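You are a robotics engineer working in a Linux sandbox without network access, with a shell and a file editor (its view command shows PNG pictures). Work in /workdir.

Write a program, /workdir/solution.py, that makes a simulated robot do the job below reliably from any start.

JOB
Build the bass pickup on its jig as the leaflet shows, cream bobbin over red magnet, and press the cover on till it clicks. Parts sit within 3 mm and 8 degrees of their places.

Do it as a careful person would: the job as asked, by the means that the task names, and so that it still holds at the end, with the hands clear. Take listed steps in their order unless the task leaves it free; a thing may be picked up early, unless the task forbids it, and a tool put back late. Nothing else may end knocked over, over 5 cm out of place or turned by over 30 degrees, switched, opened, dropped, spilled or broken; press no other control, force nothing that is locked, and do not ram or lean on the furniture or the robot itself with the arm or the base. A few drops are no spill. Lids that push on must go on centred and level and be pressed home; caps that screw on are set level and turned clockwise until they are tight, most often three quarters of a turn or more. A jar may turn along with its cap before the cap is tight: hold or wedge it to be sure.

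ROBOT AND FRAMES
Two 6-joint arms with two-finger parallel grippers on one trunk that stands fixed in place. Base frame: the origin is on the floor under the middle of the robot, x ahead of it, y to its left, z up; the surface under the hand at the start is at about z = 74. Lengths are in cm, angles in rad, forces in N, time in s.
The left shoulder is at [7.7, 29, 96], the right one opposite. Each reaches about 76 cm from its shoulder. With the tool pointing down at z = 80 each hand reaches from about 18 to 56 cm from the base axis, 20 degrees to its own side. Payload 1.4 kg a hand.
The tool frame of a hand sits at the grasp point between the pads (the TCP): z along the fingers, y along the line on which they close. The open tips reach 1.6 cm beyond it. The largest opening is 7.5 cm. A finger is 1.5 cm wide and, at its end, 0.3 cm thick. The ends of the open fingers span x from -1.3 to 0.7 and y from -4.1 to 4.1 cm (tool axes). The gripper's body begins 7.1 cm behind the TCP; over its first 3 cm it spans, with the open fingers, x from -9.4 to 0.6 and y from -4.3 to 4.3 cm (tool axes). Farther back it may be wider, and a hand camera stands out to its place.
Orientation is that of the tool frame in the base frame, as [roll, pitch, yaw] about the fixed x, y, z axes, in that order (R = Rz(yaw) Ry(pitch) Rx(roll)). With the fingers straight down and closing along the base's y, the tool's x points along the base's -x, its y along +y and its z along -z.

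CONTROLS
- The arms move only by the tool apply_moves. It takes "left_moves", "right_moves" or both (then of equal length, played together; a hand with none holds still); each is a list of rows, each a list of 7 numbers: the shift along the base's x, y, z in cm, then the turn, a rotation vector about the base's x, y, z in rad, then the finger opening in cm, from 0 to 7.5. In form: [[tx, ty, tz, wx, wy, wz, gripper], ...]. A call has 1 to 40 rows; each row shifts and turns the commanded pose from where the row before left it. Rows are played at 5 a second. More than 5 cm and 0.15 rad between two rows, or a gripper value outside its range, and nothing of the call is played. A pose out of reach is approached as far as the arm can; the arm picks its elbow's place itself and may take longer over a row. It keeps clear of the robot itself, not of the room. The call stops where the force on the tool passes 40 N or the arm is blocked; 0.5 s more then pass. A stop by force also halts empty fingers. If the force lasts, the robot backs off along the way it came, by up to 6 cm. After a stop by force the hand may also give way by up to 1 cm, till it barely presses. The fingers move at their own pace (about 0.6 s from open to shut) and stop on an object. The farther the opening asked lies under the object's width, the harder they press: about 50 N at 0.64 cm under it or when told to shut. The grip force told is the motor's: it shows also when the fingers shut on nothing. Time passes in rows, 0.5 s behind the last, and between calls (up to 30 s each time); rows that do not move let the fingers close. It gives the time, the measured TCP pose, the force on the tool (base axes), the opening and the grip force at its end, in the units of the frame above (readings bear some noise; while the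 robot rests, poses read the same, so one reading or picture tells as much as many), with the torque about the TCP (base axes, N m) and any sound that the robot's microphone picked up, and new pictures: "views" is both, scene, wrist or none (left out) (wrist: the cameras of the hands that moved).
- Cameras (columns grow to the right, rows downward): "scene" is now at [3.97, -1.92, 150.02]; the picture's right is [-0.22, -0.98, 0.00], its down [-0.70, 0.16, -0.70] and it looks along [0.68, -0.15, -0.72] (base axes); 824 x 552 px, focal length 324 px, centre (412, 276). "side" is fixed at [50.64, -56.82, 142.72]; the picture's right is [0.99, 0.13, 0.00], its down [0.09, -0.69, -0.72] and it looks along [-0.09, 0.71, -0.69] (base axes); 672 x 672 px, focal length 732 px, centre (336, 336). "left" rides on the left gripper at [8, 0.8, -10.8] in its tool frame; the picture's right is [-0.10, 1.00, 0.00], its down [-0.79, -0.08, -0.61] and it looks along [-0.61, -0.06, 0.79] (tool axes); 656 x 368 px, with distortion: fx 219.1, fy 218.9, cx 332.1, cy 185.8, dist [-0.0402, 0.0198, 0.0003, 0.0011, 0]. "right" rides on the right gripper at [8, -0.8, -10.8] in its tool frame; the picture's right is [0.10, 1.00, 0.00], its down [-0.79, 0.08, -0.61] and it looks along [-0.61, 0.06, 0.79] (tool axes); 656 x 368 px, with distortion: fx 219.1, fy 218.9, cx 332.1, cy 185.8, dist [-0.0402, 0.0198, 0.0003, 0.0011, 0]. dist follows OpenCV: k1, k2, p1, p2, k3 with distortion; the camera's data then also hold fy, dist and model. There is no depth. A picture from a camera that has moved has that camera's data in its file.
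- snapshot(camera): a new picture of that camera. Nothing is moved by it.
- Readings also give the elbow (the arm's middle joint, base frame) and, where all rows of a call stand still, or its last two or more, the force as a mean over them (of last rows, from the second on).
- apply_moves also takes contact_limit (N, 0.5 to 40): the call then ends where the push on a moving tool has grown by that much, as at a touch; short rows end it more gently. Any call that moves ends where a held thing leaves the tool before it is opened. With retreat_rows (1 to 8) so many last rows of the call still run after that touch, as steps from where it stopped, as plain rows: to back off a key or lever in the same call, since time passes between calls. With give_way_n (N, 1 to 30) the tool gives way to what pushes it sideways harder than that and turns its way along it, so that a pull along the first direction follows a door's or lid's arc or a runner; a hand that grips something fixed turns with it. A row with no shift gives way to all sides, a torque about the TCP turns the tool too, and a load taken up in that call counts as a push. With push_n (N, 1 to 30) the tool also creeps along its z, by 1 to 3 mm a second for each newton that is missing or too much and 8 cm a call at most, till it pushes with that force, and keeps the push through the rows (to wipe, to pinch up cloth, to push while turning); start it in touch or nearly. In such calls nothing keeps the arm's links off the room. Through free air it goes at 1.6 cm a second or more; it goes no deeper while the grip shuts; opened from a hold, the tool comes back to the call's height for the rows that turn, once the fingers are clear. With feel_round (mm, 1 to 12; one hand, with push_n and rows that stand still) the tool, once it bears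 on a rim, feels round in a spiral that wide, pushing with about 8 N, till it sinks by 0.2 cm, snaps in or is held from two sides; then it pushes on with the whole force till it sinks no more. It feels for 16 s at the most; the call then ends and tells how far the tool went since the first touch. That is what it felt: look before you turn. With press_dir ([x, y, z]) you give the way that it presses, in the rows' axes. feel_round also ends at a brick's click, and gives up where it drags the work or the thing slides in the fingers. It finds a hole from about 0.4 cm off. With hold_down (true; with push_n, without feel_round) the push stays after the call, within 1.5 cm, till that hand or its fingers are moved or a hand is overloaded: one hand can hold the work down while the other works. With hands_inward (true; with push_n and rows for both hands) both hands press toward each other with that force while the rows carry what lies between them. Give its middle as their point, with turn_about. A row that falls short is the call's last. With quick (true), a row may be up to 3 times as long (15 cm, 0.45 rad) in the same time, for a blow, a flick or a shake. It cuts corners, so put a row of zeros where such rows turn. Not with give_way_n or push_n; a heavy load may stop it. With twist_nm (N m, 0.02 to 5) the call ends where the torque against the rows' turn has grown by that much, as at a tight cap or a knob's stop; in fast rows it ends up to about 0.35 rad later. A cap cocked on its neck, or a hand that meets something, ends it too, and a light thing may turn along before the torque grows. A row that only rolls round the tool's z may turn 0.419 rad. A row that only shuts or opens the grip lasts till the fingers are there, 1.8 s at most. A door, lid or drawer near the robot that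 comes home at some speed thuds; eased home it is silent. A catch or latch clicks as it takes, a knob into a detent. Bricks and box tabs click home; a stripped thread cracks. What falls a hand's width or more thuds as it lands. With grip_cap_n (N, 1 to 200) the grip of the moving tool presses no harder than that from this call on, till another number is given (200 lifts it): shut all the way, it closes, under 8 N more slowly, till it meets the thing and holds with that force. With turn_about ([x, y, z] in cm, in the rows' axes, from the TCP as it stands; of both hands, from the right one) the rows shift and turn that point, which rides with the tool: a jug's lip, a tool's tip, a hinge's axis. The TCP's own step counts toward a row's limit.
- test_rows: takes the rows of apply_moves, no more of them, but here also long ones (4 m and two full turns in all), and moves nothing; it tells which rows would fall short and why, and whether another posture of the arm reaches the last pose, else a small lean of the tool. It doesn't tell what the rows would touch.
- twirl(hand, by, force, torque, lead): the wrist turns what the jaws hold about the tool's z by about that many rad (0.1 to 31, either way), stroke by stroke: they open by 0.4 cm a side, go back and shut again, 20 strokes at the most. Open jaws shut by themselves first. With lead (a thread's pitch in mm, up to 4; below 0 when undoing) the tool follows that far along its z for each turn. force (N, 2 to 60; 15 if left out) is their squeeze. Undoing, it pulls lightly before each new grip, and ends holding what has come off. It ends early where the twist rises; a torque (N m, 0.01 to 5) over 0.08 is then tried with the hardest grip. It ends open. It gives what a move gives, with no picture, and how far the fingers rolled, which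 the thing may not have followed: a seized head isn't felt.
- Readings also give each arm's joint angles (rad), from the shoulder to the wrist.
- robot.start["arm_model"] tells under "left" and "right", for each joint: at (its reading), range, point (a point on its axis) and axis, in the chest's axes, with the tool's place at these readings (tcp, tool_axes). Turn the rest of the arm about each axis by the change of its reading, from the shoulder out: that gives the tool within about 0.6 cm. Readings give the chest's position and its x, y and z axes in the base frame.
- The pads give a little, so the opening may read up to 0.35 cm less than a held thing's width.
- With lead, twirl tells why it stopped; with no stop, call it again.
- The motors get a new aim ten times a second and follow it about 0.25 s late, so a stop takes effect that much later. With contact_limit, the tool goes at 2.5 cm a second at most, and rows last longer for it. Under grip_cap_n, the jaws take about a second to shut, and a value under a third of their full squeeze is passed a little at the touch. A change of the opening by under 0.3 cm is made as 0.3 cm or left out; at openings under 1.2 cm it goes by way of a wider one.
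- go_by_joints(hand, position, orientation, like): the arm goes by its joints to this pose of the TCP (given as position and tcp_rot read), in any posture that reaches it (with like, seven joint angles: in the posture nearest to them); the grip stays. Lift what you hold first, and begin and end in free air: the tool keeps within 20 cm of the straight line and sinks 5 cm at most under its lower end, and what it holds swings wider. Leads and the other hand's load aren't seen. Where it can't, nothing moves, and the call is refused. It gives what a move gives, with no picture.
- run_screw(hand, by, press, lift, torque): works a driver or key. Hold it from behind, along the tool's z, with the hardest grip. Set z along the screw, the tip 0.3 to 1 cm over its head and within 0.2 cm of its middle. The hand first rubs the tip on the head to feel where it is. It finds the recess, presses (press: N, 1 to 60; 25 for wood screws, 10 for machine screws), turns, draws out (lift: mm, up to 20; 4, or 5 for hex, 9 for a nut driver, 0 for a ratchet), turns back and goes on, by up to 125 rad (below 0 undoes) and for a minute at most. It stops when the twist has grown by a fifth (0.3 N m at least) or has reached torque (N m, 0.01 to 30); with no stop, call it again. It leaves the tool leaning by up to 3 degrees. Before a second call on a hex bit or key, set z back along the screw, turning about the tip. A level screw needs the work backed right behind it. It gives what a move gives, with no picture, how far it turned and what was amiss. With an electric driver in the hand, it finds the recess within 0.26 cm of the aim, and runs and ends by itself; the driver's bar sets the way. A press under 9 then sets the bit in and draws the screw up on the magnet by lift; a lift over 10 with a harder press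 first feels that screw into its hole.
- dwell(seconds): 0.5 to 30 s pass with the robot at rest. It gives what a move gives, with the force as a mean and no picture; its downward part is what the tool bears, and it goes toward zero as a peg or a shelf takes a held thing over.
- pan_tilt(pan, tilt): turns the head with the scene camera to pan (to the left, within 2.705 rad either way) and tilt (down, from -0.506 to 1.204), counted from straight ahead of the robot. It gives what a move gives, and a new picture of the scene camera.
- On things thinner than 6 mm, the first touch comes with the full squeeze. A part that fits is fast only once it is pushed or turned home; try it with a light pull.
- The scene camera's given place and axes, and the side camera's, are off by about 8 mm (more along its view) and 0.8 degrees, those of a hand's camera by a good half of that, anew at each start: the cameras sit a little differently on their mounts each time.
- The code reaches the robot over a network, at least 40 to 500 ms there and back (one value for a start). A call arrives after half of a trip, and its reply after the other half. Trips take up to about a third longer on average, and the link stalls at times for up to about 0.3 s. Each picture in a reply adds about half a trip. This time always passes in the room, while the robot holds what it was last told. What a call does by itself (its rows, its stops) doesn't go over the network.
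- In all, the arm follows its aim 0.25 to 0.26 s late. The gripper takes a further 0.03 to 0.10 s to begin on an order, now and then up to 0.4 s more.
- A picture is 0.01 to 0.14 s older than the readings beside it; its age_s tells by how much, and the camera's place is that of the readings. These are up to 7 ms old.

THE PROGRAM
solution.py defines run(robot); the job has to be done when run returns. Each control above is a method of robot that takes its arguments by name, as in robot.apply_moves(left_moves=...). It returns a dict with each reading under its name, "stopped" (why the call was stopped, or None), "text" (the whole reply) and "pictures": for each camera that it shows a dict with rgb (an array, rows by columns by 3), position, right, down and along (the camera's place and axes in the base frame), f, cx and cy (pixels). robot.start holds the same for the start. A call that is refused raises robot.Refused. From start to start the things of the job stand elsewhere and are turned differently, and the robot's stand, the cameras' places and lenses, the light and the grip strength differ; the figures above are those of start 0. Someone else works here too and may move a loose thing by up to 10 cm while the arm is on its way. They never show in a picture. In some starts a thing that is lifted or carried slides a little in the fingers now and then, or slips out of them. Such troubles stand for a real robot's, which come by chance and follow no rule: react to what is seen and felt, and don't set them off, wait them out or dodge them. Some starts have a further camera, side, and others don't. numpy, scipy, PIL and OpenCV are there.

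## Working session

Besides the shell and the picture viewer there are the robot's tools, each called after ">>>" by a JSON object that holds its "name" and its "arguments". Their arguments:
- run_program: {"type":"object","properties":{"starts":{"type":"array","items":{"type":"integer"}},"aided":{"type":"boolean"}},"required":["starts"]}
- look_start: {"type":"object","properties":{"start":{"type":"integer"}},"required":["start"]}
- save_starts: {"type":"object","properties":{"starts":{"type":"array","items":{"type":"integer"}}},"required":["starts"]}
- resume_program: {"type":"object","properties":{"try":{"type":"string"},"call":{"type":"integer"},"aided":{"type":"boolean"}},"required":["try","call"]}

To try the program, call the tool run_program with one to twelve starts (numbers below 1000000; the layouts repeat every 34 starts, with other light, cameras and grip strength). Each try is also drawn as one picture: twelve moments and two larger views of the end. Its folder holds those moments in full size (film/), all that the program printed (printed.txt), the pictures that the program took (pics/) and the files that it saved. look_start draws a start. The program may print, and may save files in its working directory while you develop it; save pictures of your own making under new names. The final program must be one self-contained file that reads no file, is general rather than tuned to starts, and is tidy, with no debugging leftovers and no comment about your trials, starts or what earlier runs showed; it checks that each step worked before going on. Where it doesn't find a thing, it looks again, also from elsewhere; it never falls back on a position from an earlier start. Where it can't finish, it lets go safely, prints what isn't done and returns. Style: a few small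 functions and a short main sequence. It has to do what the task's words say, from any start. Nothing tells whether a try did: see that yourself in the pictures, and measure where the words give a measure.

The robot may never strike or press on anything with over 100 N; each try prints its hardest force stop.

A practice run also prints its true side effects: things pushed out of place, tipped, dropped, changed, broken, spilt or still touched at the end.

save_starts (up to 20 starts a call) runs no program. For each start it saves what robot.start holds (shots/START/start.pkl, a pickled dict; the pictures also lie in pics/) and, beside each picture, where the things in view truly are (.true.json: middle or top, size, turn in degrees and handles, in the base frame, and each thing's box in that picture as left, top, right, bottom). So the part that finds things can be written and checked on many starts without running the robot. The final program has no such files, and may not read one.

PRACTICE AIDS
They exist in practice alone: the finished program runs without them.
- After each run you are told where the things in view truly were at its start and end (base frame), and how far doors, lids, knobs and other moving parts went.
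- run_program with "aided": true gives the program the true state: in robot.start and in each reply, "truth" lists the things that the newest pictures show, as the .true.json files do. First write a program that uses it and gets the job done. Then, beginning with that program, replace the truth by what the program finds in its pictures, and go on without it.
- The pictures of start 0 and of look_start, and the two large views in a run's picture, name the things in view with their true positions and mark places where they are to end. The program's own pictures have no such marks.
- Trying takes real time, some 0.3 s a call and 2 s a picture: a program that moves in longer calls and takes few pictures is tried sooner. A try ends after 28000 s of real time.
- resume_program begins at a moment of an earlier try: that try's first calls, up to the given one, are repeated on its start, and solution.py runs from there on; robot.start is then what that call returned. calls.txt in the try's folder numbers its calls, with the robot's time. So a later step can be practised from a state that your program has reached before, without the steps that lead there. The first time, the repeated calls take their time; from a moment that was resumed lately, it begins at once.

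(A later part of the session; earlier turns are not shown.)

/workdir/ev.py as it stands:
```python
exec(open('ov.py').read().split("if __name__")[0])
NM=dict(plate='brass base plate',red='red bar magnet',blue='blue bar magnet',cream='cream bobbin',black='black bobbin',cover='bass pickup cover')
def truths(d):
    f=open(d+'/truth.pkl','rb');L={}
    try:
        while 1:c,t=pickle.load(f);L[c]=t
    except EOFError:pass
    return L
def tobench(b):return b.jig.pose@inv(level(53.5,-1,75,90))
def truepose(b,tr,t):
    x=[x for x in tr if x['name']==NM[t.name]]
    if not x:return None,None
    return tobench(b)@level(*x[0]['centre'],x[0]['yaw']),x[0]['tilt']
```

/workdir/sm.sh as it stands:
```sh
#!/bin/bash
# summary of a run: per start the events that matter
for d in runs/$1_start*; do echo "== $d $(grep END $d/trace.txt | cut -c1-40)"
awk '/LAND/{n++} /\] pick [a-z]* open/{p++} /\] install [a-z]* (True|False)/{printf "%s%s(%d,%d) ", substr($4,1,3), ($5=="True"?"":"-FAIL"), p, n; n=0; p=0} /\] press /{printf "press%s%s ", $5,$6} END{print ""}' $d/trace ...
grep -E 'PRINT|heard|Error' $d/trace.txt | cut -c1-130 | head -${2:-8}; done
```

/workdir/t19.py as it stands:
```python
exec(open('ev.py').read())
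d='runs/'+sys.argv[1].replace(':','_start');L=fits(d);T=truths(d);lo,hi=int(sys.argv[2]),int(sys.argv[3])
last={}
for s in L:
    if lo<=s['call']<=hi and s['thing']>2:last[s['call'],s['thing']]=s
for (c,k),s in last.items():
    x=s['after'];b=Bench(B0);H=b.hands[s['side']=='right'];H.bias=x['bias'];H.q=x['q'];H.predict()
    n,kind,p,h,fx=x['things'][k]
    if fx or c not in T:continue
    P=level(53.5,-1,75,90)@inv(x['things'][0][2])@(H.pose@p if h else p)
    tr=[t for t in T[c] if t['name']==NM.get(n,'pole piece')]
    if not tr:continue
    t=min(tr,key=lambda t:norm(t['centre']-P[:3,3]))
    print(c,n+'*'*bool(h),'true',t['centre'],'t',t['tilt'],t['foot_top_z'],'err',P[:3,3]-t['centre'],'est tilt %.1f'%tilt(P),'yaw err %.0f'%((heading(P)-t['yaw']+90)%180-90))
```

>>> {"name": "run_program", "arguments": {"starts": [0,3,6,10,15,16,26,28,2,7], "aided": true}}

```text
start 0: the program ran to its end; ended at 1091 s after 441 calls; force stops 0; side effects: none; picture: runs/017_start0/film.png
truly, at the start (base frame, cm): brass base plate middle [44.0, 14.2, 76.0], turned -90.0 degrees; red bar magnet middle [49.1, 15.8, 74.3], turned -86.0 degrees; cream bobbin middle [41.9, 0.9, 74.6], turned -107.0 degrees; blue bar magnet middle [56.3, 18.0, 74.5], turned -84.0 degrees; black bobbin middle [39.3, -10.3, 74.6], turned -103.0 degrees; pole piece middle [48.6, -14.1, 75.5], turned -90.0 degrees; pole piece middle [48.6, -17.9, 75.5], turned -90.0 degrees; pole piece middle [52.2, -14.1, 75.5], turned -90.0 degrees; pole piece middle [52.2, -17.9, 75.5], turned -90.0 degrees; pole piece middle [55.8, -14.1, 75.5], turned -90.0 degrees; pole piece middle [55.8, -17.9, 75.5], turned -90.0 degrees; pole piece middle [59.4, -14.1, 75.5], turned -90.0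 degrees; pole piece middle [59.4, -17.9, 75.5], turned -90.0 degrees; bass pickup cover middle [63.1, 11.3, 75.0], turned -88.0 degrees; thumb nut middle [42.1, 27.9, 89.7], turned -90.0 degrees; rectifier valve middle [42.1, 32.0, 82.6], turned -90.0 degrees
truly, at the end (base frame, cm): brass base plate middle [53.5, -1.0, 76.8], turned -90.0 degrees; red bar magnet middle [52.4, -1.1, 76.5], turned 90.0 degrees; cream bobbin middle [52.4, -1.0, 77.4], turned -90.0 degrees; blue bar magnet middle [54.6, -0.9, 76.5], turned -90.0 degrees; black bobbin middle [54.5, -1.0, 77.4], turned -90.0 degrees; pole piece middle [54.6, -0.1, 77.7], turned -91.0 degrees; pole piece middle [54.6, 1.9, 77.7], turned -90.0 degrees; pole piece middle [54.6, -4.0, 77.7], turned -90.0 degrees; pole piece middle [54.6, -2.0, 77.7], turned -90.0 degrees; pole piece middle [52.3, -0.1, 77.7], turned -90.0 degrees; pole piece middle [52.3, 1.9, 77.7], turned -90.0 degrees; pole piece middle [52.4, -4.0, 77.7], turned -90.0 degrees; pole piece middle [52.3, -2.0, 77.7], turned -90.0 degrees; bass pickup cover middle [53.5, -1.0, 77.3], turned -89.0 degrees; thumb nut middle [42.1, 27.9, 89.7], turned -90.0 degrees; valve cage middle [42.1, 38.0, 86.0], turned -90.0 degrees
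truly, parts that move: amplifier tone knob turns from -135 (shut) to 135 (open) degrees: -135 at the start, -135 to -135 on the way, -135 at the end

start 3: the program ran to its end; ended at 963 s after 393 calls; force stops 0; side effects: none; picture: runs/017_start3/film.png
truly, at the start (base frame, cm): brass base plate middle [44.0, 14.2, 76.0], turned -90.0 degrees; red bar magnet middle [50.4, 14.6, 75.2], turned -86.0 degrees; cream bobbin middle [41.0, 0.3, 74.6], turned -102.0 degrees; blue bar magnet middle [56.4, 13.8, 74.6], turned -90.0 degrees; black bobbin middle [38.6, -11.0, 74.6], turned -70.0 degrees; pole piece middle [48.6, -14.1, 75.5], turned -90.0 degrees; pole piece middle [48.6, -17.9, 75.5], turned -90.0 degrees; pole piece middle [52.2, -14.1, 75.5], turned -90.0 degrees; pole piece middle [52.2, -17.9, 75.5], turned -90.0 degrees; pole piece middle [55.8, -14.1, 75.5], turned -81.0 degrees; pole piece middle [55.8, -17.9, 75.5], turned -90.0 degrees; pole piece middle [59.4, -14.1, 75.5], turned -90.0 degrees; pole piece middle [59.4, -17.9, 75.5], turned -90.0 degrees; bass pickup cover middle [61.6, 15.2, 75.0], turned -83.0 degrees; thumb nut middle [42.1, 48.1, 89.7], turned -90.0 degrees; valve cage middle [42.1, 38.0, 86.0], turned -90.0 degrees
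truly, at the end (base frame, cm): brass base plate middle [53.5, -1.0, 76.8], turned -90.0 degrees; red bar magnet middle [52.4, -0.9, 76.5], turned 90.0 degrees; cream bobbin middle [52.3, -1.0, 77.4], turned -90.0 degrees; blue bar magnet middle [54.5, -1.0, 76.5], turned -90.0 degrees; black bobbin middle [54.5, -1.0, 77.4], turned -90.0 degrees; pole piece middle [54.5, 0.0, 77.7], turned -93.0 degrees; pole piece middle [54.5, 1.9, 77.7], turned -89.0 degrees; pole piece middle [54.5, -3.9, 77.7], turned -90.0 degrees; pole piece middle [54.5, -2.0, 77.7], turned -89.0 degrees; pole piece middle [52.3, 0.0, 77.7], turned -79.0 degrees; pole piece middle [52.3, 1.9, 77.7], turned -90.0 degrees; pole piece middle [52.3, -3.9, 77.7], turned -90.0 degrees; pole piece middle [52.3, -2.0, 77.7], turned -90.0 degrees; bass pickup cover middle [53.5, -1.0, 77.3], turned -90.0 degrees; thumb nut middle [42.1, 27.9, 89.7], turned -90.0 degrees; valve cage middle [42.1, 38.0, 86.0], turned -90.0 degrees
truly, parts that move: amplifier tone knob turns from -135 (shut) to 135 (open) degrees: -135 at the start, -135 to -135 on the way, -135 at the end

start 6: the program ran to its end; ended at 337 s after 127 calls; force stops 0; side effects: hb magnet blue is still touched; picture: runs/017_start6/film.png
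truly, at the start (base frame, cm): brass base plate middle [44.0, 14.2, 76.0], turned -90.0 degrees; red bar magnet middle [48.3, 13.1, 74.3], turned -86.0 degrees; cream bobbin middle [41.0, 2.4, 74.6], turned -78.0 degrees; blue bar magnet middle [57.2, 12.4, 74.3], turned -92.0 degrees; black bobbin middle [37.2, -9.6, 74.6], turned -76.0 degrees; pole piece middle [48.6, -14.1, 75.5], turned -90.0 degrees; pole piece middle [48.6, -17.9, 75.5], turned -90.0 degrees; pole piece middle [52.2, -14.1, 75.5], turned -90.0 degrees; pole piece middle [52.2, -17.9, 75.5], turned -90.0 degrees; pole piece middle [55.8, -14.1, 75.5], turned -90.0 degrees; pole piece middle [55.8, -17.9, 75.5], turned -90.0 degrees; pole piece middle [59.4, -14.1, 75.5], turned -90.0 degrees; pole piece middle [59.4, -17.9, 75.5], turned -90.0 degrees; bass pickup cover middle [62.3, 15.9, 75.0], turned -88.0 degrees; thumb nut middle [42.1, 27.9, 89.7], turned -90.0 degrees; flannel middle [35.5, -53.4, 76.0], its own corners [[32.0, -41.4, 74.2], [35.3, -52.5, 74.1], [46.6, -61.9, 75.8], [30.9, -51.8, 74.2]], 24% lying open
truly, at the end (base frame, cm): brass base plate middle [53.5, -1.0, 76.8], turned -90.0 degrees; red bar magnet middle [52.5, -1.0, 76.5], turned 90.0 degrees; cream bobbin middle [41.0, 2.4, 74.6], turned -78.0 degrees; blue bar magnet middle [25.2, 34.2, 100.2], turned -1.0 degrees; black bobbin middle [37.2, -9.6, 74.6], turned -76.0 degrees; pole piece middle [48.6, -14.1, 75.5], turned -90.0 degrees; pole piece middle [48.6, -17.9, 75.5], turned -90.0 degrees; pole piece middle [52.2, -14.1, 75.5], turned -90.0 degrees; pole piece middle [52.2, -17.9, 75.5], turned -90.0 degrees; pole piece middle [55.8, -14.1, 75.5], turned -90.0 degrees; pole piece middle [55.8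, -17.9, 75.5], turned -90.0 degrees; pole piece middle [59.4, -14.1, 75.5], turned -90.0 degrees; pole piece middle [59.4, -17.9, 75.5], turned -90.0 degrees; bass pickup cover middle [62.3, 15.9, 75.0], turned -88.0 degrees; thumb nut middle [42.1, 27.9, 89.7], turned -90.0 degrees; valve cage middle [42.1, 38.0, 86.0], turned -90.0 degrees
truly, parts that move: amplifier tone knob turns from -135 (shut) to 135 (open) degrees: -135 at the start, -135 to -135 on the way, -135 at the end
blue: there is no place to set it down
blue: there is no place to set it down
blue: there is no place to set it down
blue: there is no place to set it down
blue: there is no place to set it down
blue: there is no place to set it down
blue: there is no place to set it down

start 10: the program ran to its end; ended at 923 s after 345 calls; force stops 0; side effects: none; picture: runs/017_start10/film.png
truly, at the start (base frame, cm): brass base plate middle [44.0, 14.2, 76.0], turned -90.0 degrees; red bar magnet middle [49.6, 16.2, 74.3], turned -88.0 degrees; cream bobbin middle [39.9, 0.6, 74.6], turned -104.0 degrees; blue bar magnet middle [56.8, 18.2, 74.3], turned -99.0 degrees; black bobbin middle [43.9, -12.7, 74.6], turned -98.0 degrees; pole piece middle [48.6, -14.1, 75.5], turned -90.0 degrees; pole piece middle [48.6, -17.9, 75.5], turned -90.0 degrees; pole piece middle [52.2, -14.1, 75.5], turned -90.0 degrees; pole piece middle [52.2, -17.9, 75.5], turned -90.0 degrees; pole piece middle [55.8, -14.1, 75.5], turned -90.0 degrees; pole piece middle [55.8, -17.9, 75.5], turned -90.0 degrees; pole piece middle [59.4, -14.1, 75.5], turned -90.0 degrees; pole piece middle [59.4, -17.9, 75.5], turned -90.0 degrees; bass pickup cover middle [62.1, 8.1, 75.0], turned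 -86.0 degrees; thumb nut middle [42.1, 27.9, 89.7], turned -90.0 degrees; flannel middle [35.5, -53.4, 76.0], its own corners [[32.0, -41.4, 74.2], [35.3, -52.5, 74.1], [46.6, -61.9, 75.8], [30.9, -51.8, 74.2]], 24% lying open
truly, at the end (base frame, cm): brass base plate middle [53.5, -1.0, 76.8], turned -90.0 degrees; red bar magnet middle [52.4, -0.9, 76.5], turned 90.0 degrees; cream bobbin middle [52.3, -1.0, 77.4], turned -90.0 degrees; blue bar magnet middle [54.6, -1.0, 76.5], turned 90.0 degrees; black bobbin middle [54.5, -1.0, 77.4], turned -90.0 degrees; pole piece middle [54.5, 0.0, 77.7], turned -90.0 degrees; pole piece middle [54.5, 1.9, 77.7], turned -90.0 degrees; pole piece middle [54.5, -3.9, 77.7], turned -89.0 degrees; pole piece middle [54.5, -2.0, 77.7], turned -91.0 degrees; pole piece middle [52.3, 0.0, 77.7], turned -90.0 degrees; pole piece middle [52.3, 1.9, 77.7], turned -91.0 degrees; pole piece middle [52.3, -3.9, 77.7], turned -89.0 degrees; pole piece middle [52.3, -2.0, 77.7], turned -90.0 degrees; bass pickup cover middle [53.5, -1.0, 77.3], turned -90.0 degrees; thumb nut middle [42.1, 27.9, 89.7], turned -90.0 degrees; valve cage middle [42.1, 38.0, 86.0], turned -90.0 degrees
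truly, parts that move: amplifier tone knob turns from -135 (shut) to 135 (open) degrees: -135 at the start, -135 to -135 on the way, -135 at the end

start 15: the program ran to its end; ended at 1042 s after 402 calls; force stops 0; side effects: none; picture: runs/017_start15/film.png
truly, at the start (base frame, cm): brass base plate middle [44.0, 14.2, 76.0], turned -90.0 degrees; red bar magnet middle [50.4, 18.0, 75.0], turned -98.0 degrees; cream bobbin middle [45.3, 1.1, 74.6], turned -95.0 degrees; blue bar magnet middle [55.1, 14.2, 75.2], turned -90.0 degrees; black bobbin middle [35.0, 1.4, 74.6], turned -58.0 degrees; pole piece middle [48.6, -14.1, 75.5], turned -90.0 degrees; pole piece middle [48.6, -17.9, 75.5], turned -90.0 degrees; pole piece middle [52.2, -14.1, 75.5], turned -90.0 degrees; pole piece middle [52.2, -17.9, 75.5], turned -90.0 degrees; pole piece middle [55.8, -14.1, 75.5], turned -90.0 degrees; pole piece middle [55.8, -17.9, 75.5], turned -90.0 degrees; pole piece middle [59.4, -14.1, 75.5], turned -90.0 degrees; pole piece middle [59.4, -17.9, 75.5], turned -90.0 degrees; bass pickup cover middle [64.5, 5.4, 75.0], turned -76.0 degrees; thumb nut middle [42.1, 27.9, 89.7], turned -90.0 degrees; rectifier valve middle [42.1, 32.0, 82.6], turned -90.0 degrees
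truly, at the end (base frame, cm): brass base plate middle [53.5, -1.0, 76.8], turned -90.0 degrees; red bar magnet middle [52.4, -1.0, 76.5], turned 90.0 degrees; cream bobbin middle [52.4, -1.0, 77.4], turned -90.0 degrees; blue bar magnet middle [54.6, -1.0, 76.5], turned -90.0 degrees; black bobbin middle [54.5, -1.0, 77.4], turned -90.0 degrees; pole piece middle [54.5, 0.0, 77.7], turned -91.0 degrees; pole piece middle [54.5, 1.9, 77.7], turned -93.0 degrees; pole piece middle [54.5, -3.9, 77.7], turned -91.0 degrees; pole piece middle [54.5, -2.0, 77.7], turned -91.0 degrees; pole piece middle [52.3, 0.0, 77.7], turned -90.0 degrees; pole piece middle [52.4, 1.9, 77.7], turned -90.0 degrees; pole piece middle [52.3, -3.9, 77.7], turned -91.0 degrees; pole piece middle [52.3, -2.0, 77.7], turned -90.0 degrees; bass pickup cover middle [53.5, -1.0, 77.3], turned -90.0 degrees; thumb nut middle [42.1, 27.9, 89.7], turned -90.0 degrees; valve cage middle [42.1, 38.0, 86.0], turned -90.0 degrees
truly, parts that move: amplifier tone knob turns from -135 (shut) to 135 (open) degrees: -135 at the start, -135 to -135 on the way, -135 at the end

start 16: the program ran to its end; ended at 751 s after 280 calls; force stops 0; side effects: none; picture: runs/017_start16/film.png
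truly, at the start (base frame, cm): brass base plate middle [44.0, 14.2, 76.0], turned -90.0 degrees; red bar magnet middle [50.9, 14.2, 75.2], turned -90.0 degrees; cream bobbin middle [43.4, 2.0, 74.6], turned -68.0 degrees; blue bar magnet middle [55.8, 15.2, 75.1], turned -74.0 degrees; black bobbin middle [39.9, -10.0, 74.6], turned -69.0 degrees; pole piece middle [48.6, -14.1, 75.5], turned -95.0 degrees; pole piece middle [48.6, -17.9, 75.5], turned -90.0 degrees; pole piece middle [52.2, -14.1, 75.5], turned -90.0 degrees; pole piece middle [52.2, -17.9, 75.5], turned -90.0 degrees; pole piece middle [55.8, -14.1, 75.5], turned -90.0 degrees; pole piece middle [55.8, -17.9, 75.5], turned -90.0 degrees; pole piece middle [59.4, -14.1, 75.5], turned -90.0 degrees; pole piece middle [59.4, -17.9, 75.5], turned -90.0 degrees; bass pickup cover middle [61.6, 12.7, 75.0], turned -89.0 degrees; thumb nut middle [42.1, 27.9, 89.7], turned -90.0 degrees; rectifier valve middle [42.1, 32.0, 82.6], turned -90.0 degrees
truly, at the end (base frame, cm): brass base plate middle [53.5, -1.0, 76.8], turned -90.0 degrees; red bar magnet middle [52.3, -0.9, 76.5], turned 90.0 degrees; cream bobbin middle [52.3, -1.0, 77.4], turned -90.0 degrees; blue bar magnet middle [54.6, -1.1, 76.5], turned -90.0 degrees; black bobbin middle [54.6, -1.0, 77.4], turned -90.0 degrees; pole piece middle [48.6, -14.1, 75.5], turned -95.0 degrees; pole piece middle [48.6, -17.9, 75.5], turned -90.0 degrees; pole piece middle [52.2, -14.1, 75.5], turned -90.0 degrees; pole piece middle [52.2, -17.9, 75.5], turned -90.0 degrees; pole piece middle [55.8, -14.1, 75.5], turned -90.0 degrees; pole piece middle [55.8, -17.9, 75.5], turned -90.0 degrees; pole piece middle [59.4, -14.1, 75.5], turned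 -90.0 degrees; pole piece middle [59.4, -17.9, 75.5], turned -90.0 degrees; bass pickup cover middle [61.6, 12.7, 75.0], turned -89.0 degrees; thumb nut middle [42.1, 27.9, 89.7], turned -90.0 degrees; valve cage middle [42.1, 38.0, 86.0], turned -90.0 degrees
truly, parts that move: amplifier tone knob turns from -135 (shut) to 135 (open) degrees: -135 at the start, -135 to -135 on the way, -135 at the end
red: it is not where it was seen
black: no grasp reaches it
black: it is not where it was seen
black: it is not where it was seen
black: it is not where it was seen
black: it is not where it was seen
black: it is not where it was seen

start 26: the program ran to its end; ended at 1104 s after 393 calls; force stops 0; side effects: none; picture: runs/017_start26/film.png
truly, at the start (base frame, cm): brass base plate middle [44.0, 14.2, 76.0], turned -90.0 degrees; red bar magnet middle [49.4, 14.2, 74.6], turned -90.0 degrees; cream bobbin middle [43.4, 2.5, 74.6], turned -82.0 degrees; blue bar magnet middle [55.7, 14.3, 75.2], turned -78.0 degrees; black bobbin middle [37.6, -12.1, 74.6], turned -109.0 degrees; pole piece middle [48.6, -14.1, 75.5], turned -90.0 degrees; pole piece middle [48.6, -17.9, 75.5], turned -90.0 degrees; pole piece middle [52.2, -14.1, 75.5], turned -90.0 degrees; pole piece middle [52.2, -17.9, 75.5], turned -90.0 degrees; pole piece middle [55.8, -14.1, 75.5], turned -90.0 degrees; pole piece middle [55.8, -17.9, 75.5], turned -90.0 degrees; pole piece middle [59.4, -14.1, 75.5], turned -90.0 degrees; pole piece middle [59.4, -17.9, 75.5], turned -90.0 degrees; bass pickup cover middle [61.5, 13.6, 75.0], turned -86.0 degrees; thumb nut middle [42.1, 27.9, 89.7], turned -90.0 degrees; flannel middle [35.5, -53.4, 76.0], its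 own corners [[31.9, -41.4, 74.2], [35.3, -52.5, 74.1], [46.6, -61.9, 75.8], [30.9, -51.9, 74.2]], 24% lying open
truly, at the end (base frame, cm): brass base plate middle [53.5, -1.0, 76.8], turned -90.0 degrees; red bar magnet middle [52.4, -1.0, 76.5], turned 90.0 degrees; cream bobbin middle [52.3, -1.0, 77.4], turned -90.0 degrees; blue bar magnet middle [54.6, -1.1, 76.5], turned 90.0 degrees; black bobbin middle [54.5, -1.0, 77.4], turned -90.0 degrees; pole piece middle [54.5, 0.0, 77.7], turned -93.0 degrees; pole piece middle [54.6, 1.9, 77.7], turned -96.0 degrees; pole piece middle [54.6, -3.9, 77.7], turned -90.0 degrees; pole piece middle [54.6, -2.0, 77.7], turned -90.0 degrees; pole piece middle [52.4, 0.0, 77.7], turned -90.0 degrees; pole piece middle [52.4, 2.0, 77.7], turned -89.0 degrees; pole piece middle [52.4, -3.9, 77.7], turned -87.0 degrees; pole piece middle [52.4, -1.9, 77.7], turned -89.0 degrees; bass pickup cover middle [53.5, -1.0, 77.3], turned -91.0 degrees; thumb nut middle [42.1, 27.9, 89.7], turned -90.0 degrees; valve cage middle [42.1, 38.0, 86.0], turned -90.0 degrees
truly, parts that move: amplifier tone knob turns from -135 (shut) to 135 (open) degrees: -135 at the start, -135 to -135 on the way, -135 at the end
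red: it is not in the hand

start 28: the program ran to its end; ended at 944 s after 380 calls; force stops 0; side effects: none; picture: runs/017_start28/film.png
truly, at the start (base frame, cm): brass base plate middle [44.0, 14.2, 76.0], turned -90.0 degrees; red bar magnet middle [49.1, 13.9, 74.6], turned -87.0 degrees; cream bobbin middle [38.3, 1.6, 74.6], turned -102.0 degrees; blue bar magnet middle [56.1, 18.3, 74.6], turned -63.0 degrees; black bobbin middle [42.4, -10.0, 74.6], turned -96.0 degrees; pole piece middle [48.6, -14.1, 75.5], turned -90.0 degrees; pole piece middle [48.6, -17.9, 75.5], turned -90.0 degrees; pole piece middle [52.2, -14.1, 75.5], turned -90.0 degrees; pole piece middle [52.2, -17.9, 75.5], turned -90.0 degrees; pole piece middle [55.8, -14.1, 75.5], turned -90.0 degrees; pole piece middle [55.8, -17.9, 75.5], turned -90.0 degrees; pole piece middle [59.4, -14.1, 75.5], turned -90.0 degrees; pole piece middle [59.4, -17.9, 75.5], turned -90.0 degrees; bass pickup cover middle [62.0, 13.8, 75.0], turned -90.0 degrees; thumb nut middle [42.1, 27.9, 89.7], turned -90.0 degrees; rectifier valve middle [42.1, 32.0, 82.6], turned -90.0 degrees
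truly, at the end (base frame, cm): brass base plate middle [53.5, -1.0, 76.8], turned -90.0 degrees; red bar magnet middle [52.4, -0.9, 76.5], turned 90.0 degrees; cream bobbin middle [52.3, -1.0, 77.4], turned -90.0 degrees; blue bar magnet middle [54.6, -0.9, 76.5], turned -90.0 degrees; black bobbin middle [54.5, -1.0, 77.4], turned -90.0 degrees; pole piece middle [54.5, 0.0, 77.7], turned -90.0 degrees; pole piece middle [54.5, 1.9, 77.7], turned -90.0 degrees; pole piece middle [54.5, -3.9, 77.7], turned -90.0 degrees; pole piece middle [54.5, -2.0, 77.7], turned -95.0 degrees; pole piece middle [52.4, 0.0, 77.7], turned -91.0 degrees; pole piece middle [52.4, 1.9, 77.7], turned -90.0 degrees; pole piece middle [52.3, -3.9, 77.7], turned -90.0 degrees; pole piece middle [52.3, -2.0, 77.7], turned -90.0 degrees; bass pickup cover middle [53.5, -1.0, 77.3], turned -90.0 degrees; thumb nut middle [42.1, 27.9, 89.7], turned -90.0 degrees; valve cage middle [42.1, 38.0, 86.0], turned -90.0 degrees
truly, parts that move: amplifier tone knob turns from -135 (shut) to 135 (open) degrees: -135 at the start, -135 to -135 on the way, -135 at the end

start 2: the program ran to its end; ended at 560 s after 228 calls; force stops 0; side effects: none; picture: runs/017_start2/film.png
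truly, at the start (base frame, cm): brass base plate middle [44.0, 14.2, 76.0], turned -90.0 degrees; red bar magnet middle [49.2, 16.3, 74.3], turned -95.0 degrees; cream bobbin middle [38.5, -0.5, 74.6], turned -112.0 degrees; blue bar magnet middle [55.3, 13.8, 75.2], turned -92.0 degrees; black bobbin middle [44.7, -8.1, 74.6], turned -81.0 degrees; pole piece middle [48.6, -14.1, 75.5], turned -90.0 degrees; pole piece middle [48.6, -17.9, 75.5], turned -90.0 degrees; pole piece middle [52.2, -14.1, 75.5], turned -90.0 degrees; pole piece middle [52.2, -17.9, 75.5], turned -90.0 degrees; pole piece middle [55.8, -14.1, 75.5], turned -90.0 degrees; pole piece middle [55.8, -17.9, 75.5], turned -90.0 degrees; pole piece middle [59.4, -14.1, 75.5], turned -90.0 degrees; pole piece middle [59.4, -17.9, 75.5], turned -90.0 degrees; bass pickup cover middle [60.7, 15.8, 75.0], turned -97.0 degrees; thumb nut middle [42.1, 48.1, 89.7], turned -90.0 degrees; valve cage middle [42.1, 38.0, 86.0], turned -90.0 degrees
truly, at the end (base frame, cm): brass base plate middle [53.5, -1.0, 76.8], turned -90.0 degrees; red bar magnet middle [52.4, -1.0, 76.5], turned 90.0 degrees; cream bobbin middle [38.5, -0.5, 74.6], turned -112.0 degrees; blue bar magnet middle [55.3, 13.8, 75.2], turned -92.0 degrees; black bobbin middle [44.7, -8.1, 74.6], turned -81.0 degrees; pole piece middle [48.6, -14.1, 75.5], turned -90.0 degrees; pole piece middle [48.6, -17.9, 75.5], turned -90.0 degrees; pole piece middle [52.2, -14.1, 75.5], turned -90.0 degrees; pole piece middle [52.2, -17.9, 75.5], turned -90.0 degrees; pole piece middle [55.8, -14.1, 75.5], turned -90.0 degrees; pole piece middle [55.8, -17.9, 75.5], turned -90.0 degrees; pole piece middle [59.4, -14.1, 75.5], turned -90.0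 degrees; pole piece middle [59.4, -17.9, 75.5], turned -90.0 degrees; bass pickup cover middle [60.7, 15.8, 75.0], turned -97.0 degrees; thumb nut middle [42.1, 27.9, 89.7], turned -90.0 degrees; valve cage middle [42.1, 38.0, 86.0], turned -90.0 degrees
red: the hand does not get where it should

start 7: the program ran to its end; ended at 1008 s after 390 calls; force stops 0; side effects: none; picture: runs/017_start7/film.png
truly, at the start (base frame, cm): brass base plate middle [44.0, 14.2, 76.0], turned -90.0 degrees; red bar magnet middle [51.4, 14.3, 75.2], turned -87.0 degrees; cream bobbin middle [38.0, -3.4, 74.6], turned -103.0 degrees; blue bar magnet middle [54.9, 14.3, 75.2], turned -85.0 degrees; black bobbin middle [43.5, -5.9, 74.6], turned -78.0 degrees; pole piece middle [48.6, -14.1, 75.5], turned -90.0 degrees; pole piece middle [48.6, -17.9, 75.5], turned -90.0 degrees; pole piece middle [52.2, -14.1, 75.5], turned -90.0 degrees; pole piece middle [52.2, -17.9, 75.5], turned -90.0 degrees; pole piece middle [55.8, -14.1, 75.5], turned -90.0 degrees; pole piece middle [55.8, -17.9, 75.5], turned -90.0 degrees; pole piece middle [59.4, -14.1, 75.5], turned -90.0 degrees; pole piece middle [59.4, -17.9, 75.5], turned -90.0 degrees; bass pickup cover middle [62.2, 15.0, 75.0], turned -97.0 degrees; thumb nut middle [42.1, 27.9, 89.7], turned -90.0 degrees; flannel middle [35.5, -53.4, 76.0], its own corners [[31.9, -41.4, 74.2], [35.3, -52.5, 74.1], [46.6, -61.9, 75.8], [30.9, -51.9, 74.2]], 24% lying open
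truly, at the end (base frame, cm): brass base plate middle [53.5, -1.0, 76.8], turned -90.0 degrees; red bar magnet middle [52.5, -0.9, 76.5], turned 90.0 degrees; cream bobbin middle [52.5, -1.0, 77.4], turned -90.0 degrees; blue bar magnet middle [54.7, -1.1, 76.5], turned -90.0 degrees; black bobbin middle [54.7, -1.0, 77.4], turned -90.0 degrees; pole piece middle [54.6, -0.1, 77.7], turned -95.0 degrees; pole piece middle [54.7, 1.8, 77.7], turned -96.0 degrees; pole piece middle [54.7, -4.0, 77.7], turned -88.0 degrees; pole piece middle [54.7, -2.1, 77.7], turned -85.0 degrees; pole piece middle [52.5, -0.1, 77.7], turned -88.0 degrees; pole piece middle [52.5, 1.9, 77.7], turned -91.0 degrees; pole piece middle [52.5, -4.0, 77.7], turned -76.0 degrees; pole piece middle [52.5, -2.0, 77.7], turned -86.0 degrees; bass pickup cover middle [53.5, -1.0, 77.3], turned -89.0 degrees; thumb nut middle [42.1, 27.9, 89.7], turned -90.0 degrees; valve cage middle [42.1, 38.0, 86.0], turned -90.0 degrees
truly, parts that move: amplifier tone knob turns from -135 (shut) to 135 (open) degrees: -135 at the start, -135 to -135 on the way, -135 at the end
pole: the hand does not get where it should
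```

```bash
cd /workdir; cp solution.py /tmp/sol_017.py; ./sm.sh 017 4
```

```text
== runs/017_start0 [441 1091s] END cpu 39 pics {'left': 52,
pla(1,1) red(2,1) blu(2,14) cre(1,7) bla(1,2) pol(1,3) pol(1,2) pol(1,3) pol(1,3) pol(1,5) pol(1,1) pol(1,5) pol(1,3) cov(1,1) press('left',True) 
[437 1082s]   ! apply_moves None heard: snap
== runs/017_start10 [345 923s] END cpu 31 pics {'left': 23, 
pla(1,1) red(2,1) blu(2,1) cre(1,1) bla(1,1) pol(1,2) pol(1,3) pol(1,3) pol(1,1) pol(1,3) pol(1,3) pol(1,2) pol(1,4) cov(1,1) press('left',True) 
[341 913s]   ! apply_moves None heard: snap
== runs/017_start15 [402 1042s] END cpu 30 pics {'left': 55,
pla(1,1) red(1,1) blu(2,13) cre(1,1) bla(1,2) pol(1,9) pol(1,4) pol(1,2) pol(1,2) pol(1,2) pol(1,2) pol(1,2) pol(1,3) cov(1,2) press('left',True) 
[398 1032s]   ! apply_moves None heard: snap
== runs/017_start16 [280 751s] END cpu 45 pics {'left': 43, 
pla(1,1) red(3,2) blu(2,1) press('right',False) cre(2,6) press('right',False) bla-FAIL(1,2) 
[105 294s] PRINT red: it is not where it was seen
[253 670s] PRINT black: no grasp reaches it
[258 685s] PRINT black: it is not where it was seen
[263 700s] PRINT black: it is not where it was seen
== runs/017_start2 [228 560s] END cpu 23 pics {'left': 9, '
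pla(1,1) red-FAIL(7,16) 
[196 484s] PRINT red: the hand does not get where it should
== runs/017_start26 [393 1104s] END cpu 36 pics {'left': 30,
pla(1,2) red(3,2) blu(2,1) cre(1,1) bla(1,2) pol(1,2) pol(1,3) pol(1,2) pol(1,4) pol(1,3) pol(1,2) pol(1,3) pol(1,2) cov(1,2) press('left',True) 
[96 285s] PRINT red: it is not in the hand
[389 1093s]   ! apply_moves None heard: snap
== runs/017_start28 [380 944s] END cpu 35 pics {'left': 33, 
pla(1,1) red(2,1) blu(3,1) cre(1,2) bla(1,2) pol(1,2) pol(1,2) pol(1,4) pol(1,3) pol(1,3) pol(1,2) pol(1,6) pol(1,3) cov(1,1) press('left',True) 
[376 935s]   ! apply_moves None heard: snap
== runs/017_start3 [393 963s] END cpu 32 pics {'left': 71, 
pla(1,2) red(2,1) blu(2,1) cre(1,1) bla(1,2) pol(1,3) pol(1,2) press('left',False) pol(1,3) pol(1,6) pol(1,1) pol(1,2) pol(1,2) pol(1,4) cov(1,6) press('left',True) 
[389 954s]   ! apply_moves None heard: snap
== runs/017_start6 [127 336s] END cpu 16 pics {'left': 49, 
pla(1,1) red(2,1) blu-FAIL(1,12) 
[124 328s] PRINT blue: there is no place to set it down
[125 330s] PRINT blue: there is no place to set it down
[125 330s] PRINT blue: there is no place to set it down
[125 330s] PRINT blue: there is no place to set it down
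== runs/017_start7 [390 1008s] END cpu 34 pics {'left': 44,
pla(1,1) red(2,1) blu(2,2) cre(1,4) bla(1,1) pol(1,2) pol(1,2) pol(1,2) pol(1,4) pol(1,2) pol(1,2) pol(1,3) pol(1,3) cov(1,5) press('left',True) 
[309 804s] PRINT pole: the hand does not get where it should
[386 998s]   ! apply_moves None heard: snap
```

```bash
cd /workdir && tr() { grep -v '^  File\|^    \|cal ' runs/$1/trace.txt | awk -F'[][ ]' -v a=$2 -v b=$3 '$2>=a && $2<=b' | cut -c1-${4:-135}; }; declare -f tr | sed 's/^tr ()/trc ()/' > trc.sh; tr 017_start2 50 150; python3 t19.py 017:2 66 150 | cut -c1-110 | awk 'NR%2==0'
```

```text
[53 147s]   release [-0.01 -0.04  0.03] [ 0.04 -0.08  0.05] [ 0.2  -0.34  3.25] sag [  1.  -8. -11.   6.  -2.  -1.]
[53 147s] put_aside red None
[59 161s]   r red 0.83#4(0.83) [0.73/256 dh 0.18] d 0.31/2.9 at[38.49 -9.01 74.3 ] -90 3
[59 161s]   r red 0.83#0  d 0.03/2.9 at[38.5  -9.01 74.28] -90 0
[59 161s] plan red right tilt 30 yaw 90 at [ 0.    0.   -0.12] q [ 24.  33. 118.  16.  61. -67.]
[60 165s]   r red 0.75#0 [0.66/350 dh 0.32] d 0.08/0.4 at[38.47 -8.94 74.25] -90 0
[62 169s]   r red 0.72#0 [0.64/340 dh 0.13] d 0.07/0.1 at[38.47 -8.87 74.22] -90 0
[65 176s]   r red* 0.78#0 [0.65/349 dh 0.09] d 0.04/0.6 
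[65 176s] pick red open 1.07 corner [-0.    0.03 -0.12]
[66 180s]   r red* 0.79#0 [0.73/274 dh 0.29] d 0.01/0.1 
[68 184s]   r red* 0.74#0 [0.72/280 dh 0.26] d 0.00/0.1 
[69 188s]   LAND [0.73/262 dh 0.07] [-0.04 -0.07  0.   -0.03  0.1  -0.17] h 0.01 F2.5
[72 192s]   release [0.05 0.02 0.08] [-0.1  -0.01 -0.1 ] [-0.06  0.02  2.83] sag [-1. -6. -8.  8.  0.  3.]
[75 198s]   r red 0.62#6(0.00) [0.74/366 dh 0.06] d 0.38/6.0 OFF[-0.06 -0.17  0.06 -0.02  6.02 -0.24]
[79 204s]   r red 0.72#6(0.00) [0.77/338 dh 0.13] d 0.29/8.9 OFF[-0.2  -0.12  0.26 -4.17  7.25 -3.7 ]
[79 204s] plan red right tilt 36 yaw 87 at [ 0.    0.   -0.12] q [ 25.  67.  48.  52.  54. -60.]
[80 208s]   r red 0.61#0 [0.73/276 dh 0.30] d 0.17/3.6 OFF[-0.03 -0.12  0.29 -4.39  7.07 -0.15]
[82 212s]   r red 0.46#0 [0.69/276 dh 0.02] d 0.07/0.6 OFF[ 0.02 -0.16  0.26 -4.37  7.06  0.43]
[85 219s]   r red* 0.71#1(0.42) [0.71/281 dh 0.16] d 0.19/3.9 
[85 219s] pick red open 1.02 corner [ 0.1  -0.    0.03]
[86 221s]   r red* 0.66#0 [0.70/276 dh 0.23] d 0.01/0.1 
[88 225s]   r red* 0.57#0 [0.70/274 dh 0.33] d 0.00/0.0 
[89 229s]   LAND [0.67/279 dh 0.09] [ 0.29  0.32  1.    1.25 -0.51  0.  ] h 1.08 F3.5
[91 233s]   r red* 0.68#1(0.35) [0.74/274 dh 0.08] d 0.12/4.5 
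[92 237s]   LAND [0.72/268 dh 0.05] [-0.03 -0.13  0.01 -0.11 -0.13 -0.02] h 0.02 F3.0
[95 241s]   release [0.03 0.03 0.03] [0.04 0.03 0.04] [0.18 0.13 3.11] sag [ -0.  -3. -17.   9.  -1.  -2.]
[98 247s]   r red 0.62#6(0.00) [0.73/366 dh 0.08] d 0.31/5.5 OFF[-0.02 -0.18  0.05 -0.13  5.47  0.58]
[102 253s]   r red 0.72#6(0.00) [0.76/337 dh 0.11] d 0.25/6.3 OFF[-0.13 -0.12  0.22 -3.94  4.15 -2.85]
[102 253s] plan red right tilt 31 yaw 87 at [ 0.    0.   -0.12] q [ 26.  67.  47.  52.  60. -60.]
[103 257s]   r red 0.57#0 [0.77/279 dh 0.24] d 0.13/3.2 OFF[-0.02 -0.07  0.21 -4.18  4.02  0.31]
[105 261s]   r red 0.51#0 [0.74/280 dh 0.06] d 0.07/0.7 OFF[ 0.04 -0.07  0.19 -4.29  3.98  1.  ]
[108 268s]   r red* 0.68#1(0.46) [0.73/274 dh 0.15] d 0.23/3.4 
[108 268s] pick red open 1.07 corner [-0.2  -0.01 -0.11]
[109 270s]   r red* 0.62#0 [0.73/274 dh 0.24] d 0.00/0.1 
[111 274s]   r red* 0.66#0 [0.73/282 dh 0.28] d 0.00/0.1 
[112 278s]   LAND [0.72/274 dh 0.15] [0.27 0.31 1.14 2.13 0.28 0.04] h 1.27 F3.3
[114 282s]   r red* 0.60#0 [0.74/269 dh 0.15] d 0.02/0.8 
[115 286s]   LAND [0.73/268 dh 0.09] [ 0.01 -0.2   0.2   0.26  0.04  0.19] h 0.22 F2.4
[118 290s]   release [ 0.06 -0.02  0.09] [ 0.09 -0.05 -0.11] [ 0.27 -0.07  2.83] sag [-4. -7. -4.  2. -7. -2.]
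[121 296s]   r red 0.64#6(0.00) [0.72/368 dh 0.20] d 0.18/5.8 OFF[ 0.01 -0.1   0.04 -0.17  5.75  0.15]
[125 302s]   r red 0.71#6(0.00) [0.76/338 dh 0.12] d 0.40/6.4 OFF[-0.11 -0.05  0.23 -3.8   4.2  -3.08]
[125 302s] plan red right tilt 31 yaw 87 at [ 0.    0.   -0.12] q [ 26.  67.  47.  52.  59. -60.]
[126 306s]   r red 0.58#0 [0.79/277 dh 0.24] d 0.12/2.7 OFF[ 0.   -0.01  0.23 -3.95  4.09 -0.37]
[129 314s]   r red 0.48#0 [0.75/289 dh 0.06] d 0.06/0.7 OFF[ 0.05 -0.01  0.2  -4.01  4.08  0.32]
[133 323s]   r red* 0.75#1(0.48) [0.75/275 dh 0.13] d 0.15/3.9 
[133 323s] pick red open 1.07 corner [0.05 0.03 0.01]
[134 325s]   r red* 0.72#0 [0.75/274 dh 0.23] d 0.00/0.0 
[136 329s]   r red* 0.73#0 [0.75/271 dh 0.28] d 0.01/0.1 
[137 333s]   LAND [0.72/267 dh 0.08] [-0.01 -0.04 -0.04  0.12  0.13  0.17] h -0.03 F4.3
[140 338s]   release [0.03 0.   0.05] [0.04 0.01 0.05] [ 0.25 -0.01  3.  ] sag [  0.  -2. -13.   6.  -1.   1.]
[143 343s]   r red 0.63#6(0.00) [0.73/364 dh 0.16] d 0.24/6.0 OFF[-0.   -0.16  0.04 -0.17  6.01  0.41]
[147 350s]   r red 0.73#6(0.00) [0.76/337 dh 0.11] d 0.40/7.4 OFF[-0.12 -0.11  0.22 -4.42  5.03 -3.25]
[147 350s] plan red right tilt 31 yaw 87 at [ 0.    0.   -0.12] q [ 27.  68.  44.  55.  60. -60.]
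[148 354s]   r red 0.58#0 [0.78/281 dh 0.24] d 0.13/3.8 OFF[ 0.   -0.07  0.22 -4.51  4.92  0.51]
[150 358s]   r red 0.49#0 [0.75/280 dh 0.05] d 0.06/0.2 OFF[ 0.01 -0.04  0.18 -4.44  4.97  0.71]
68 red* true [52.3, -0.9, 78.5] t 1 [78.2, 78.9] err [0.   0.13 0.02] est tilt 0.3 yaw err 0
79 red true [52.3, -1.2, 76.5] t 0 [76.2, 76.9] err [-0.1   0.05  0.31] est tilt 8.4 yaw err -3
82 red true [52.3, -1.2, 76.5] t 0 [76.2, 76.9] err [0.11 0.01 0.31] est tilt 8.3 yaw err 1
86 red* true [52.4, -1.4, 78.9] t 5 [78.5, 79.3] err [0.03 0.04 0.08] est tilt 0.9 yaw err 0
91 red* true [52.2, -1.0, 78.4] t 7 [77.7, 79.0] err [-0.06  0.08 -0.02] est tilt 4.6 yaw err -0
102 red true [52.4, -1.2, 76.5] t 0 [76.2, 76.9] err [-0.13  0.08  0.27] est tilt 5.7 yaw err -3
105 red true [52.4, -1.2, 76.5] t 0 [76.2, 76.9] err [0.05 0.13 0.24] est tilt 5.9 yaw err 0
109 red* true [52.5, -1.3, 78.9] t 4 [78.5, 79.3] err [-0.01 -0.08  0.12] est tilt 0.7 yaw err -0
114 red* true [52.1, -0.9, 78.1] t 4 [77.6, 78.6] err [ 0.05 -0.07  0.13] est tilt 0.4 yaw err 0
125 red true [52.4, -1.1, 76.5] t 0 [76.2, 76.9] err [-0.1   0.05  0.28] est tilt 5.7 yaw err -3
129 red true [52.4, -1.1, 76.5] t 0 [76.2, 76.9] err [0.07 0.09 0.25] est tilt 5.7 yaw err 1
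134 red* true [52.4, -1.4, 79.2] t 3 [78.9, 79.5] err [-0.04  0.16  0.01] est tilt 1.0 yaw err -0
143 red true [52.4, -1.1, 76.5] t 0 [76.2, 76.9] err [ 0.02 -0.06  0.09] est tilt 6.0 yaw err -0
148 red true [52.4, -1.1, 76.5] t 0 [76.2, 76.9] err [0.02 0.03 0.27] est tilt 6.7 yaw err -0
```

```bash
cd /workdir && . ./trc.sh; trc 017_start16 186 268 120 | grep -v '\* 0'; python3 t19.py 017:16 186 268 | grep -v '\*' | cut -c1-110
```

```text
[186 502s]   r cream 0.90#3(0.00) [0.79/325 dh 0.03] d 0.19/9.4 OFF[-0.19 -0.06  0.26 -1.01 -9.34 -0.47]
[186 502s] plan cream right tilt 30 yaw 90 at [0.   0.   0.18] q [ 30.  52.  73.  31.  70. -59.]
[187 506s]   r cream 0.90#0 [0.79/218 dh 0.06] d 0.14/0.9 OFF[-0.08 -0.13  0.21 -0.45 -9.37  0.17]
[189 510s]   r cream 0.87#0 [0.77/219 dh 0.11] d 0.03/0.2 OFF[-0.07 -0.13  0.19 -0.3  -9.4   0.16]
[192 517s] pick cream open 1.96 corner [-0.03 -0.    0.11]
[196 528s]   LAND [0.78/226 dh 0.07] [ 0.14  0.01  0.85  0.09 -0.3  -0.08] h 0.86 F5.8
[201 543s]   LAND [0.76/219 dh 0.07] [-0.04  0.03  0.85  0.03  0.15  0.18] h 0.85 F4.0
[206 558s]   LAND [0.78/217 dh 0.08] [-0.05  0.11  0.85  0.24  0.18 -0.15] h 0.87 F5.5
[209 566s]   LAND [0.78/220 dh 0.07] [ 0.04  0.05  0.84  0.34  0.02 -0.14] h 0.87 F5.6
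[212 575s]   LAND [0.76/225 dh 0.07] [-0.03 -0.08  0.08  0.18  0.09  0.02] h 0.09 F2.7
[215 580s]   release [0.06 0.02 0.05] [ 0.08  0.02 -0.  ] [0.22 0.15 2.71] sag [  0.  11. -38.  25.  -2.  -3.]
[218 586s]   r cream 0.89#3(0.00) [0.79/324 dh 0.12] d 0.13/1.5 OFF[-0.13 -0.07  0.16 -0.79 -1.17 -0.46]
[218 586s]   r cream 0.88#0  d 0.06/1.4 OFF[-0.11 -0.04  0.11 -0.06 -0.05  0.01]
[218 586s] install cream True
[220 590s]   r black 0.61#0 [0.76/402 dh 0.25] d 0.16/3.6 at[ 42.36 -10.25  74.62] 111 4
[220 590s]   r black 0.61#0  d 0.04/3.6 at[ 42.33 -10.26  74.65] 111 0
[220 590s] plan black right tilt 35 yaw 111 at [0.   0.   0.18] q [ 22.  39. 104.  35.  56. -90.]
[221 595s]   r black 0.70#0 [0.73/383 dh 0.08] d 0.11/0.3 at[ 42.43 -10.3   74.6 ] 111 0
[223 600s]   r black 0.75#0 [0.74/342 dh 0.05] d 0.07/0.1 at[ 42.44 -10.25  74.56] 111 0
[227 610s] pick black open 1.96 corner [-0.06 -0.01  0.28]
[231 622s]   LAND [0.75/273 dh 0.10] [-0.11  0.21  0.79  0.39  0.16  0.21] h 0.82 F4.2
[235 634s]   LAND [0.64/288 dh 0.04] [ 0.03 -0.02  0.2   0.19  0.32  0.32] h 0.22 F3.7
[238 639s]   release [ 0.    0.04 -0.01] [0.31 0.12 0.  ] [0.24 0.15 2.61] sag [  0.  18. -50.  37.  -3.  -5.]
[241 645s]   r black 0.68#3(0.00) [0.78/385 dh 0.18] d 0.12/6.1 OFF[-0.09 -0.1   0.15 -1.4  -4.55 -0.69]
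[248 661s] press black ('right', False)
[251 667s]   r black 0.68#3(0.00) [0.79/382 dh 0.14] d 0.20/6.4 OFF[-0.09 -0.1   0.15 -1.4  -4.85 -0.95]
[253 670s]   r black 0.66#3(0.00) [0.78/385 dh 0.02] d 0.19/6.5 OFF[-0.09 -0.11  0.16 -1.47 -4.84 -0.96]
[253 670s] plan MISHAP no grasp reaches it
[253 670s] pick MISHAP no grasp reaches it
[253 670s] PRINT black: no grasp reaches it
[258 685s]   l black 0.25#0 [0.34/449 0.62/451 dh 0.47] d 0.00/0.0 at[73.4  8.6 74.6] 168 0
[258 685s] PRINT black: it is not where it was seen
[263 700s]   l black 0.23#0 [0.63/456 dh 0.04] d 0.00/0.0 at[73.4  8.6 74.6] 168 0
[263 700s] PRINT black: it is not where it was seen
[268 715s]   l black 0.25#2(0.22) [0.62/455 dh 0.01] d 0.00/0.0 at[73.4  8.6 74.6] 168 0
[268 715s] PRINT black: it is not where it was seen
186 cream true [52.3, -1.0, 77.5] t 9 [76.8, 78.3] err [-0.06 -0.06  0.21] est tilt 9.4 yaw err -1
187 cream true [52.3, -1.0, 77.5] t 9 [76.8, 78.3] err [ 0.04 -0.13  0.16] est tilt 9.4 yaw err 0
189 cream true [52.3, -1.0, 77.5] t 9 [76.8, 78.3] err [ 0.05 -0.12  0.14] est tilt 9.4 yaw err 0
218 cream true [52.3, -1.0, 77.4] t 0 [76.8, 78.1] err [-0.02 -0.03  0.16] est tilt 0.1 yaw err -0
220 black true [39.9, -10.0, 74.6] t 0 [74.0, 75.2] err [-0.07 -0.06  0.05] est tilt 0.0 yaw err -0
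221 black true [39.9, -10.0, 74.6] t 0 [74.0, 75.2] err [ 0.03 -0.1   0.  ] est tilt 0.3 yaw err -0
223 black true [39.9, -10.0, 74.6] t 0 [74.0, 75.2] err [ 0.04 -0.05 -0.04] est tilt 0.4 yaw err 0
241 black true [54.6, -1.0, 77.4] t 0 [76.8, 78.1] err [-0.12 -0.1   0.2 ] est tilt 4.8 yaw err -1
251 black true [54.6, -1.0, 77.4] t 0 [76.8, 78.0] err [-0.12 -0.1   0.2 ] est tilt 5.0 yaw err -1
253 black true [54.6, -1.0, 77.4] t 0 [76.8, 78.0] err [-0.12 -0.11  0.21] est tilt 5.1 yaw err -1
258 black true [54.6, -1.0, 77.4] t 0 [76.8, 78.0] err [16.3  9.8 -2.8] est tilt 0.0 yaw err 78
263 black true [54.6, -1.0, 77.4] t 0 [76.8, 78.0] err [16.3  9.8 -2.8] est tilt 0.0 yaw err 78
268 black true [54.6, -1.0, 77.4] t 0 [76.8, 78.0] err [16.3  9.8 -2.8] est tilt 0.0 yaw err 78
```

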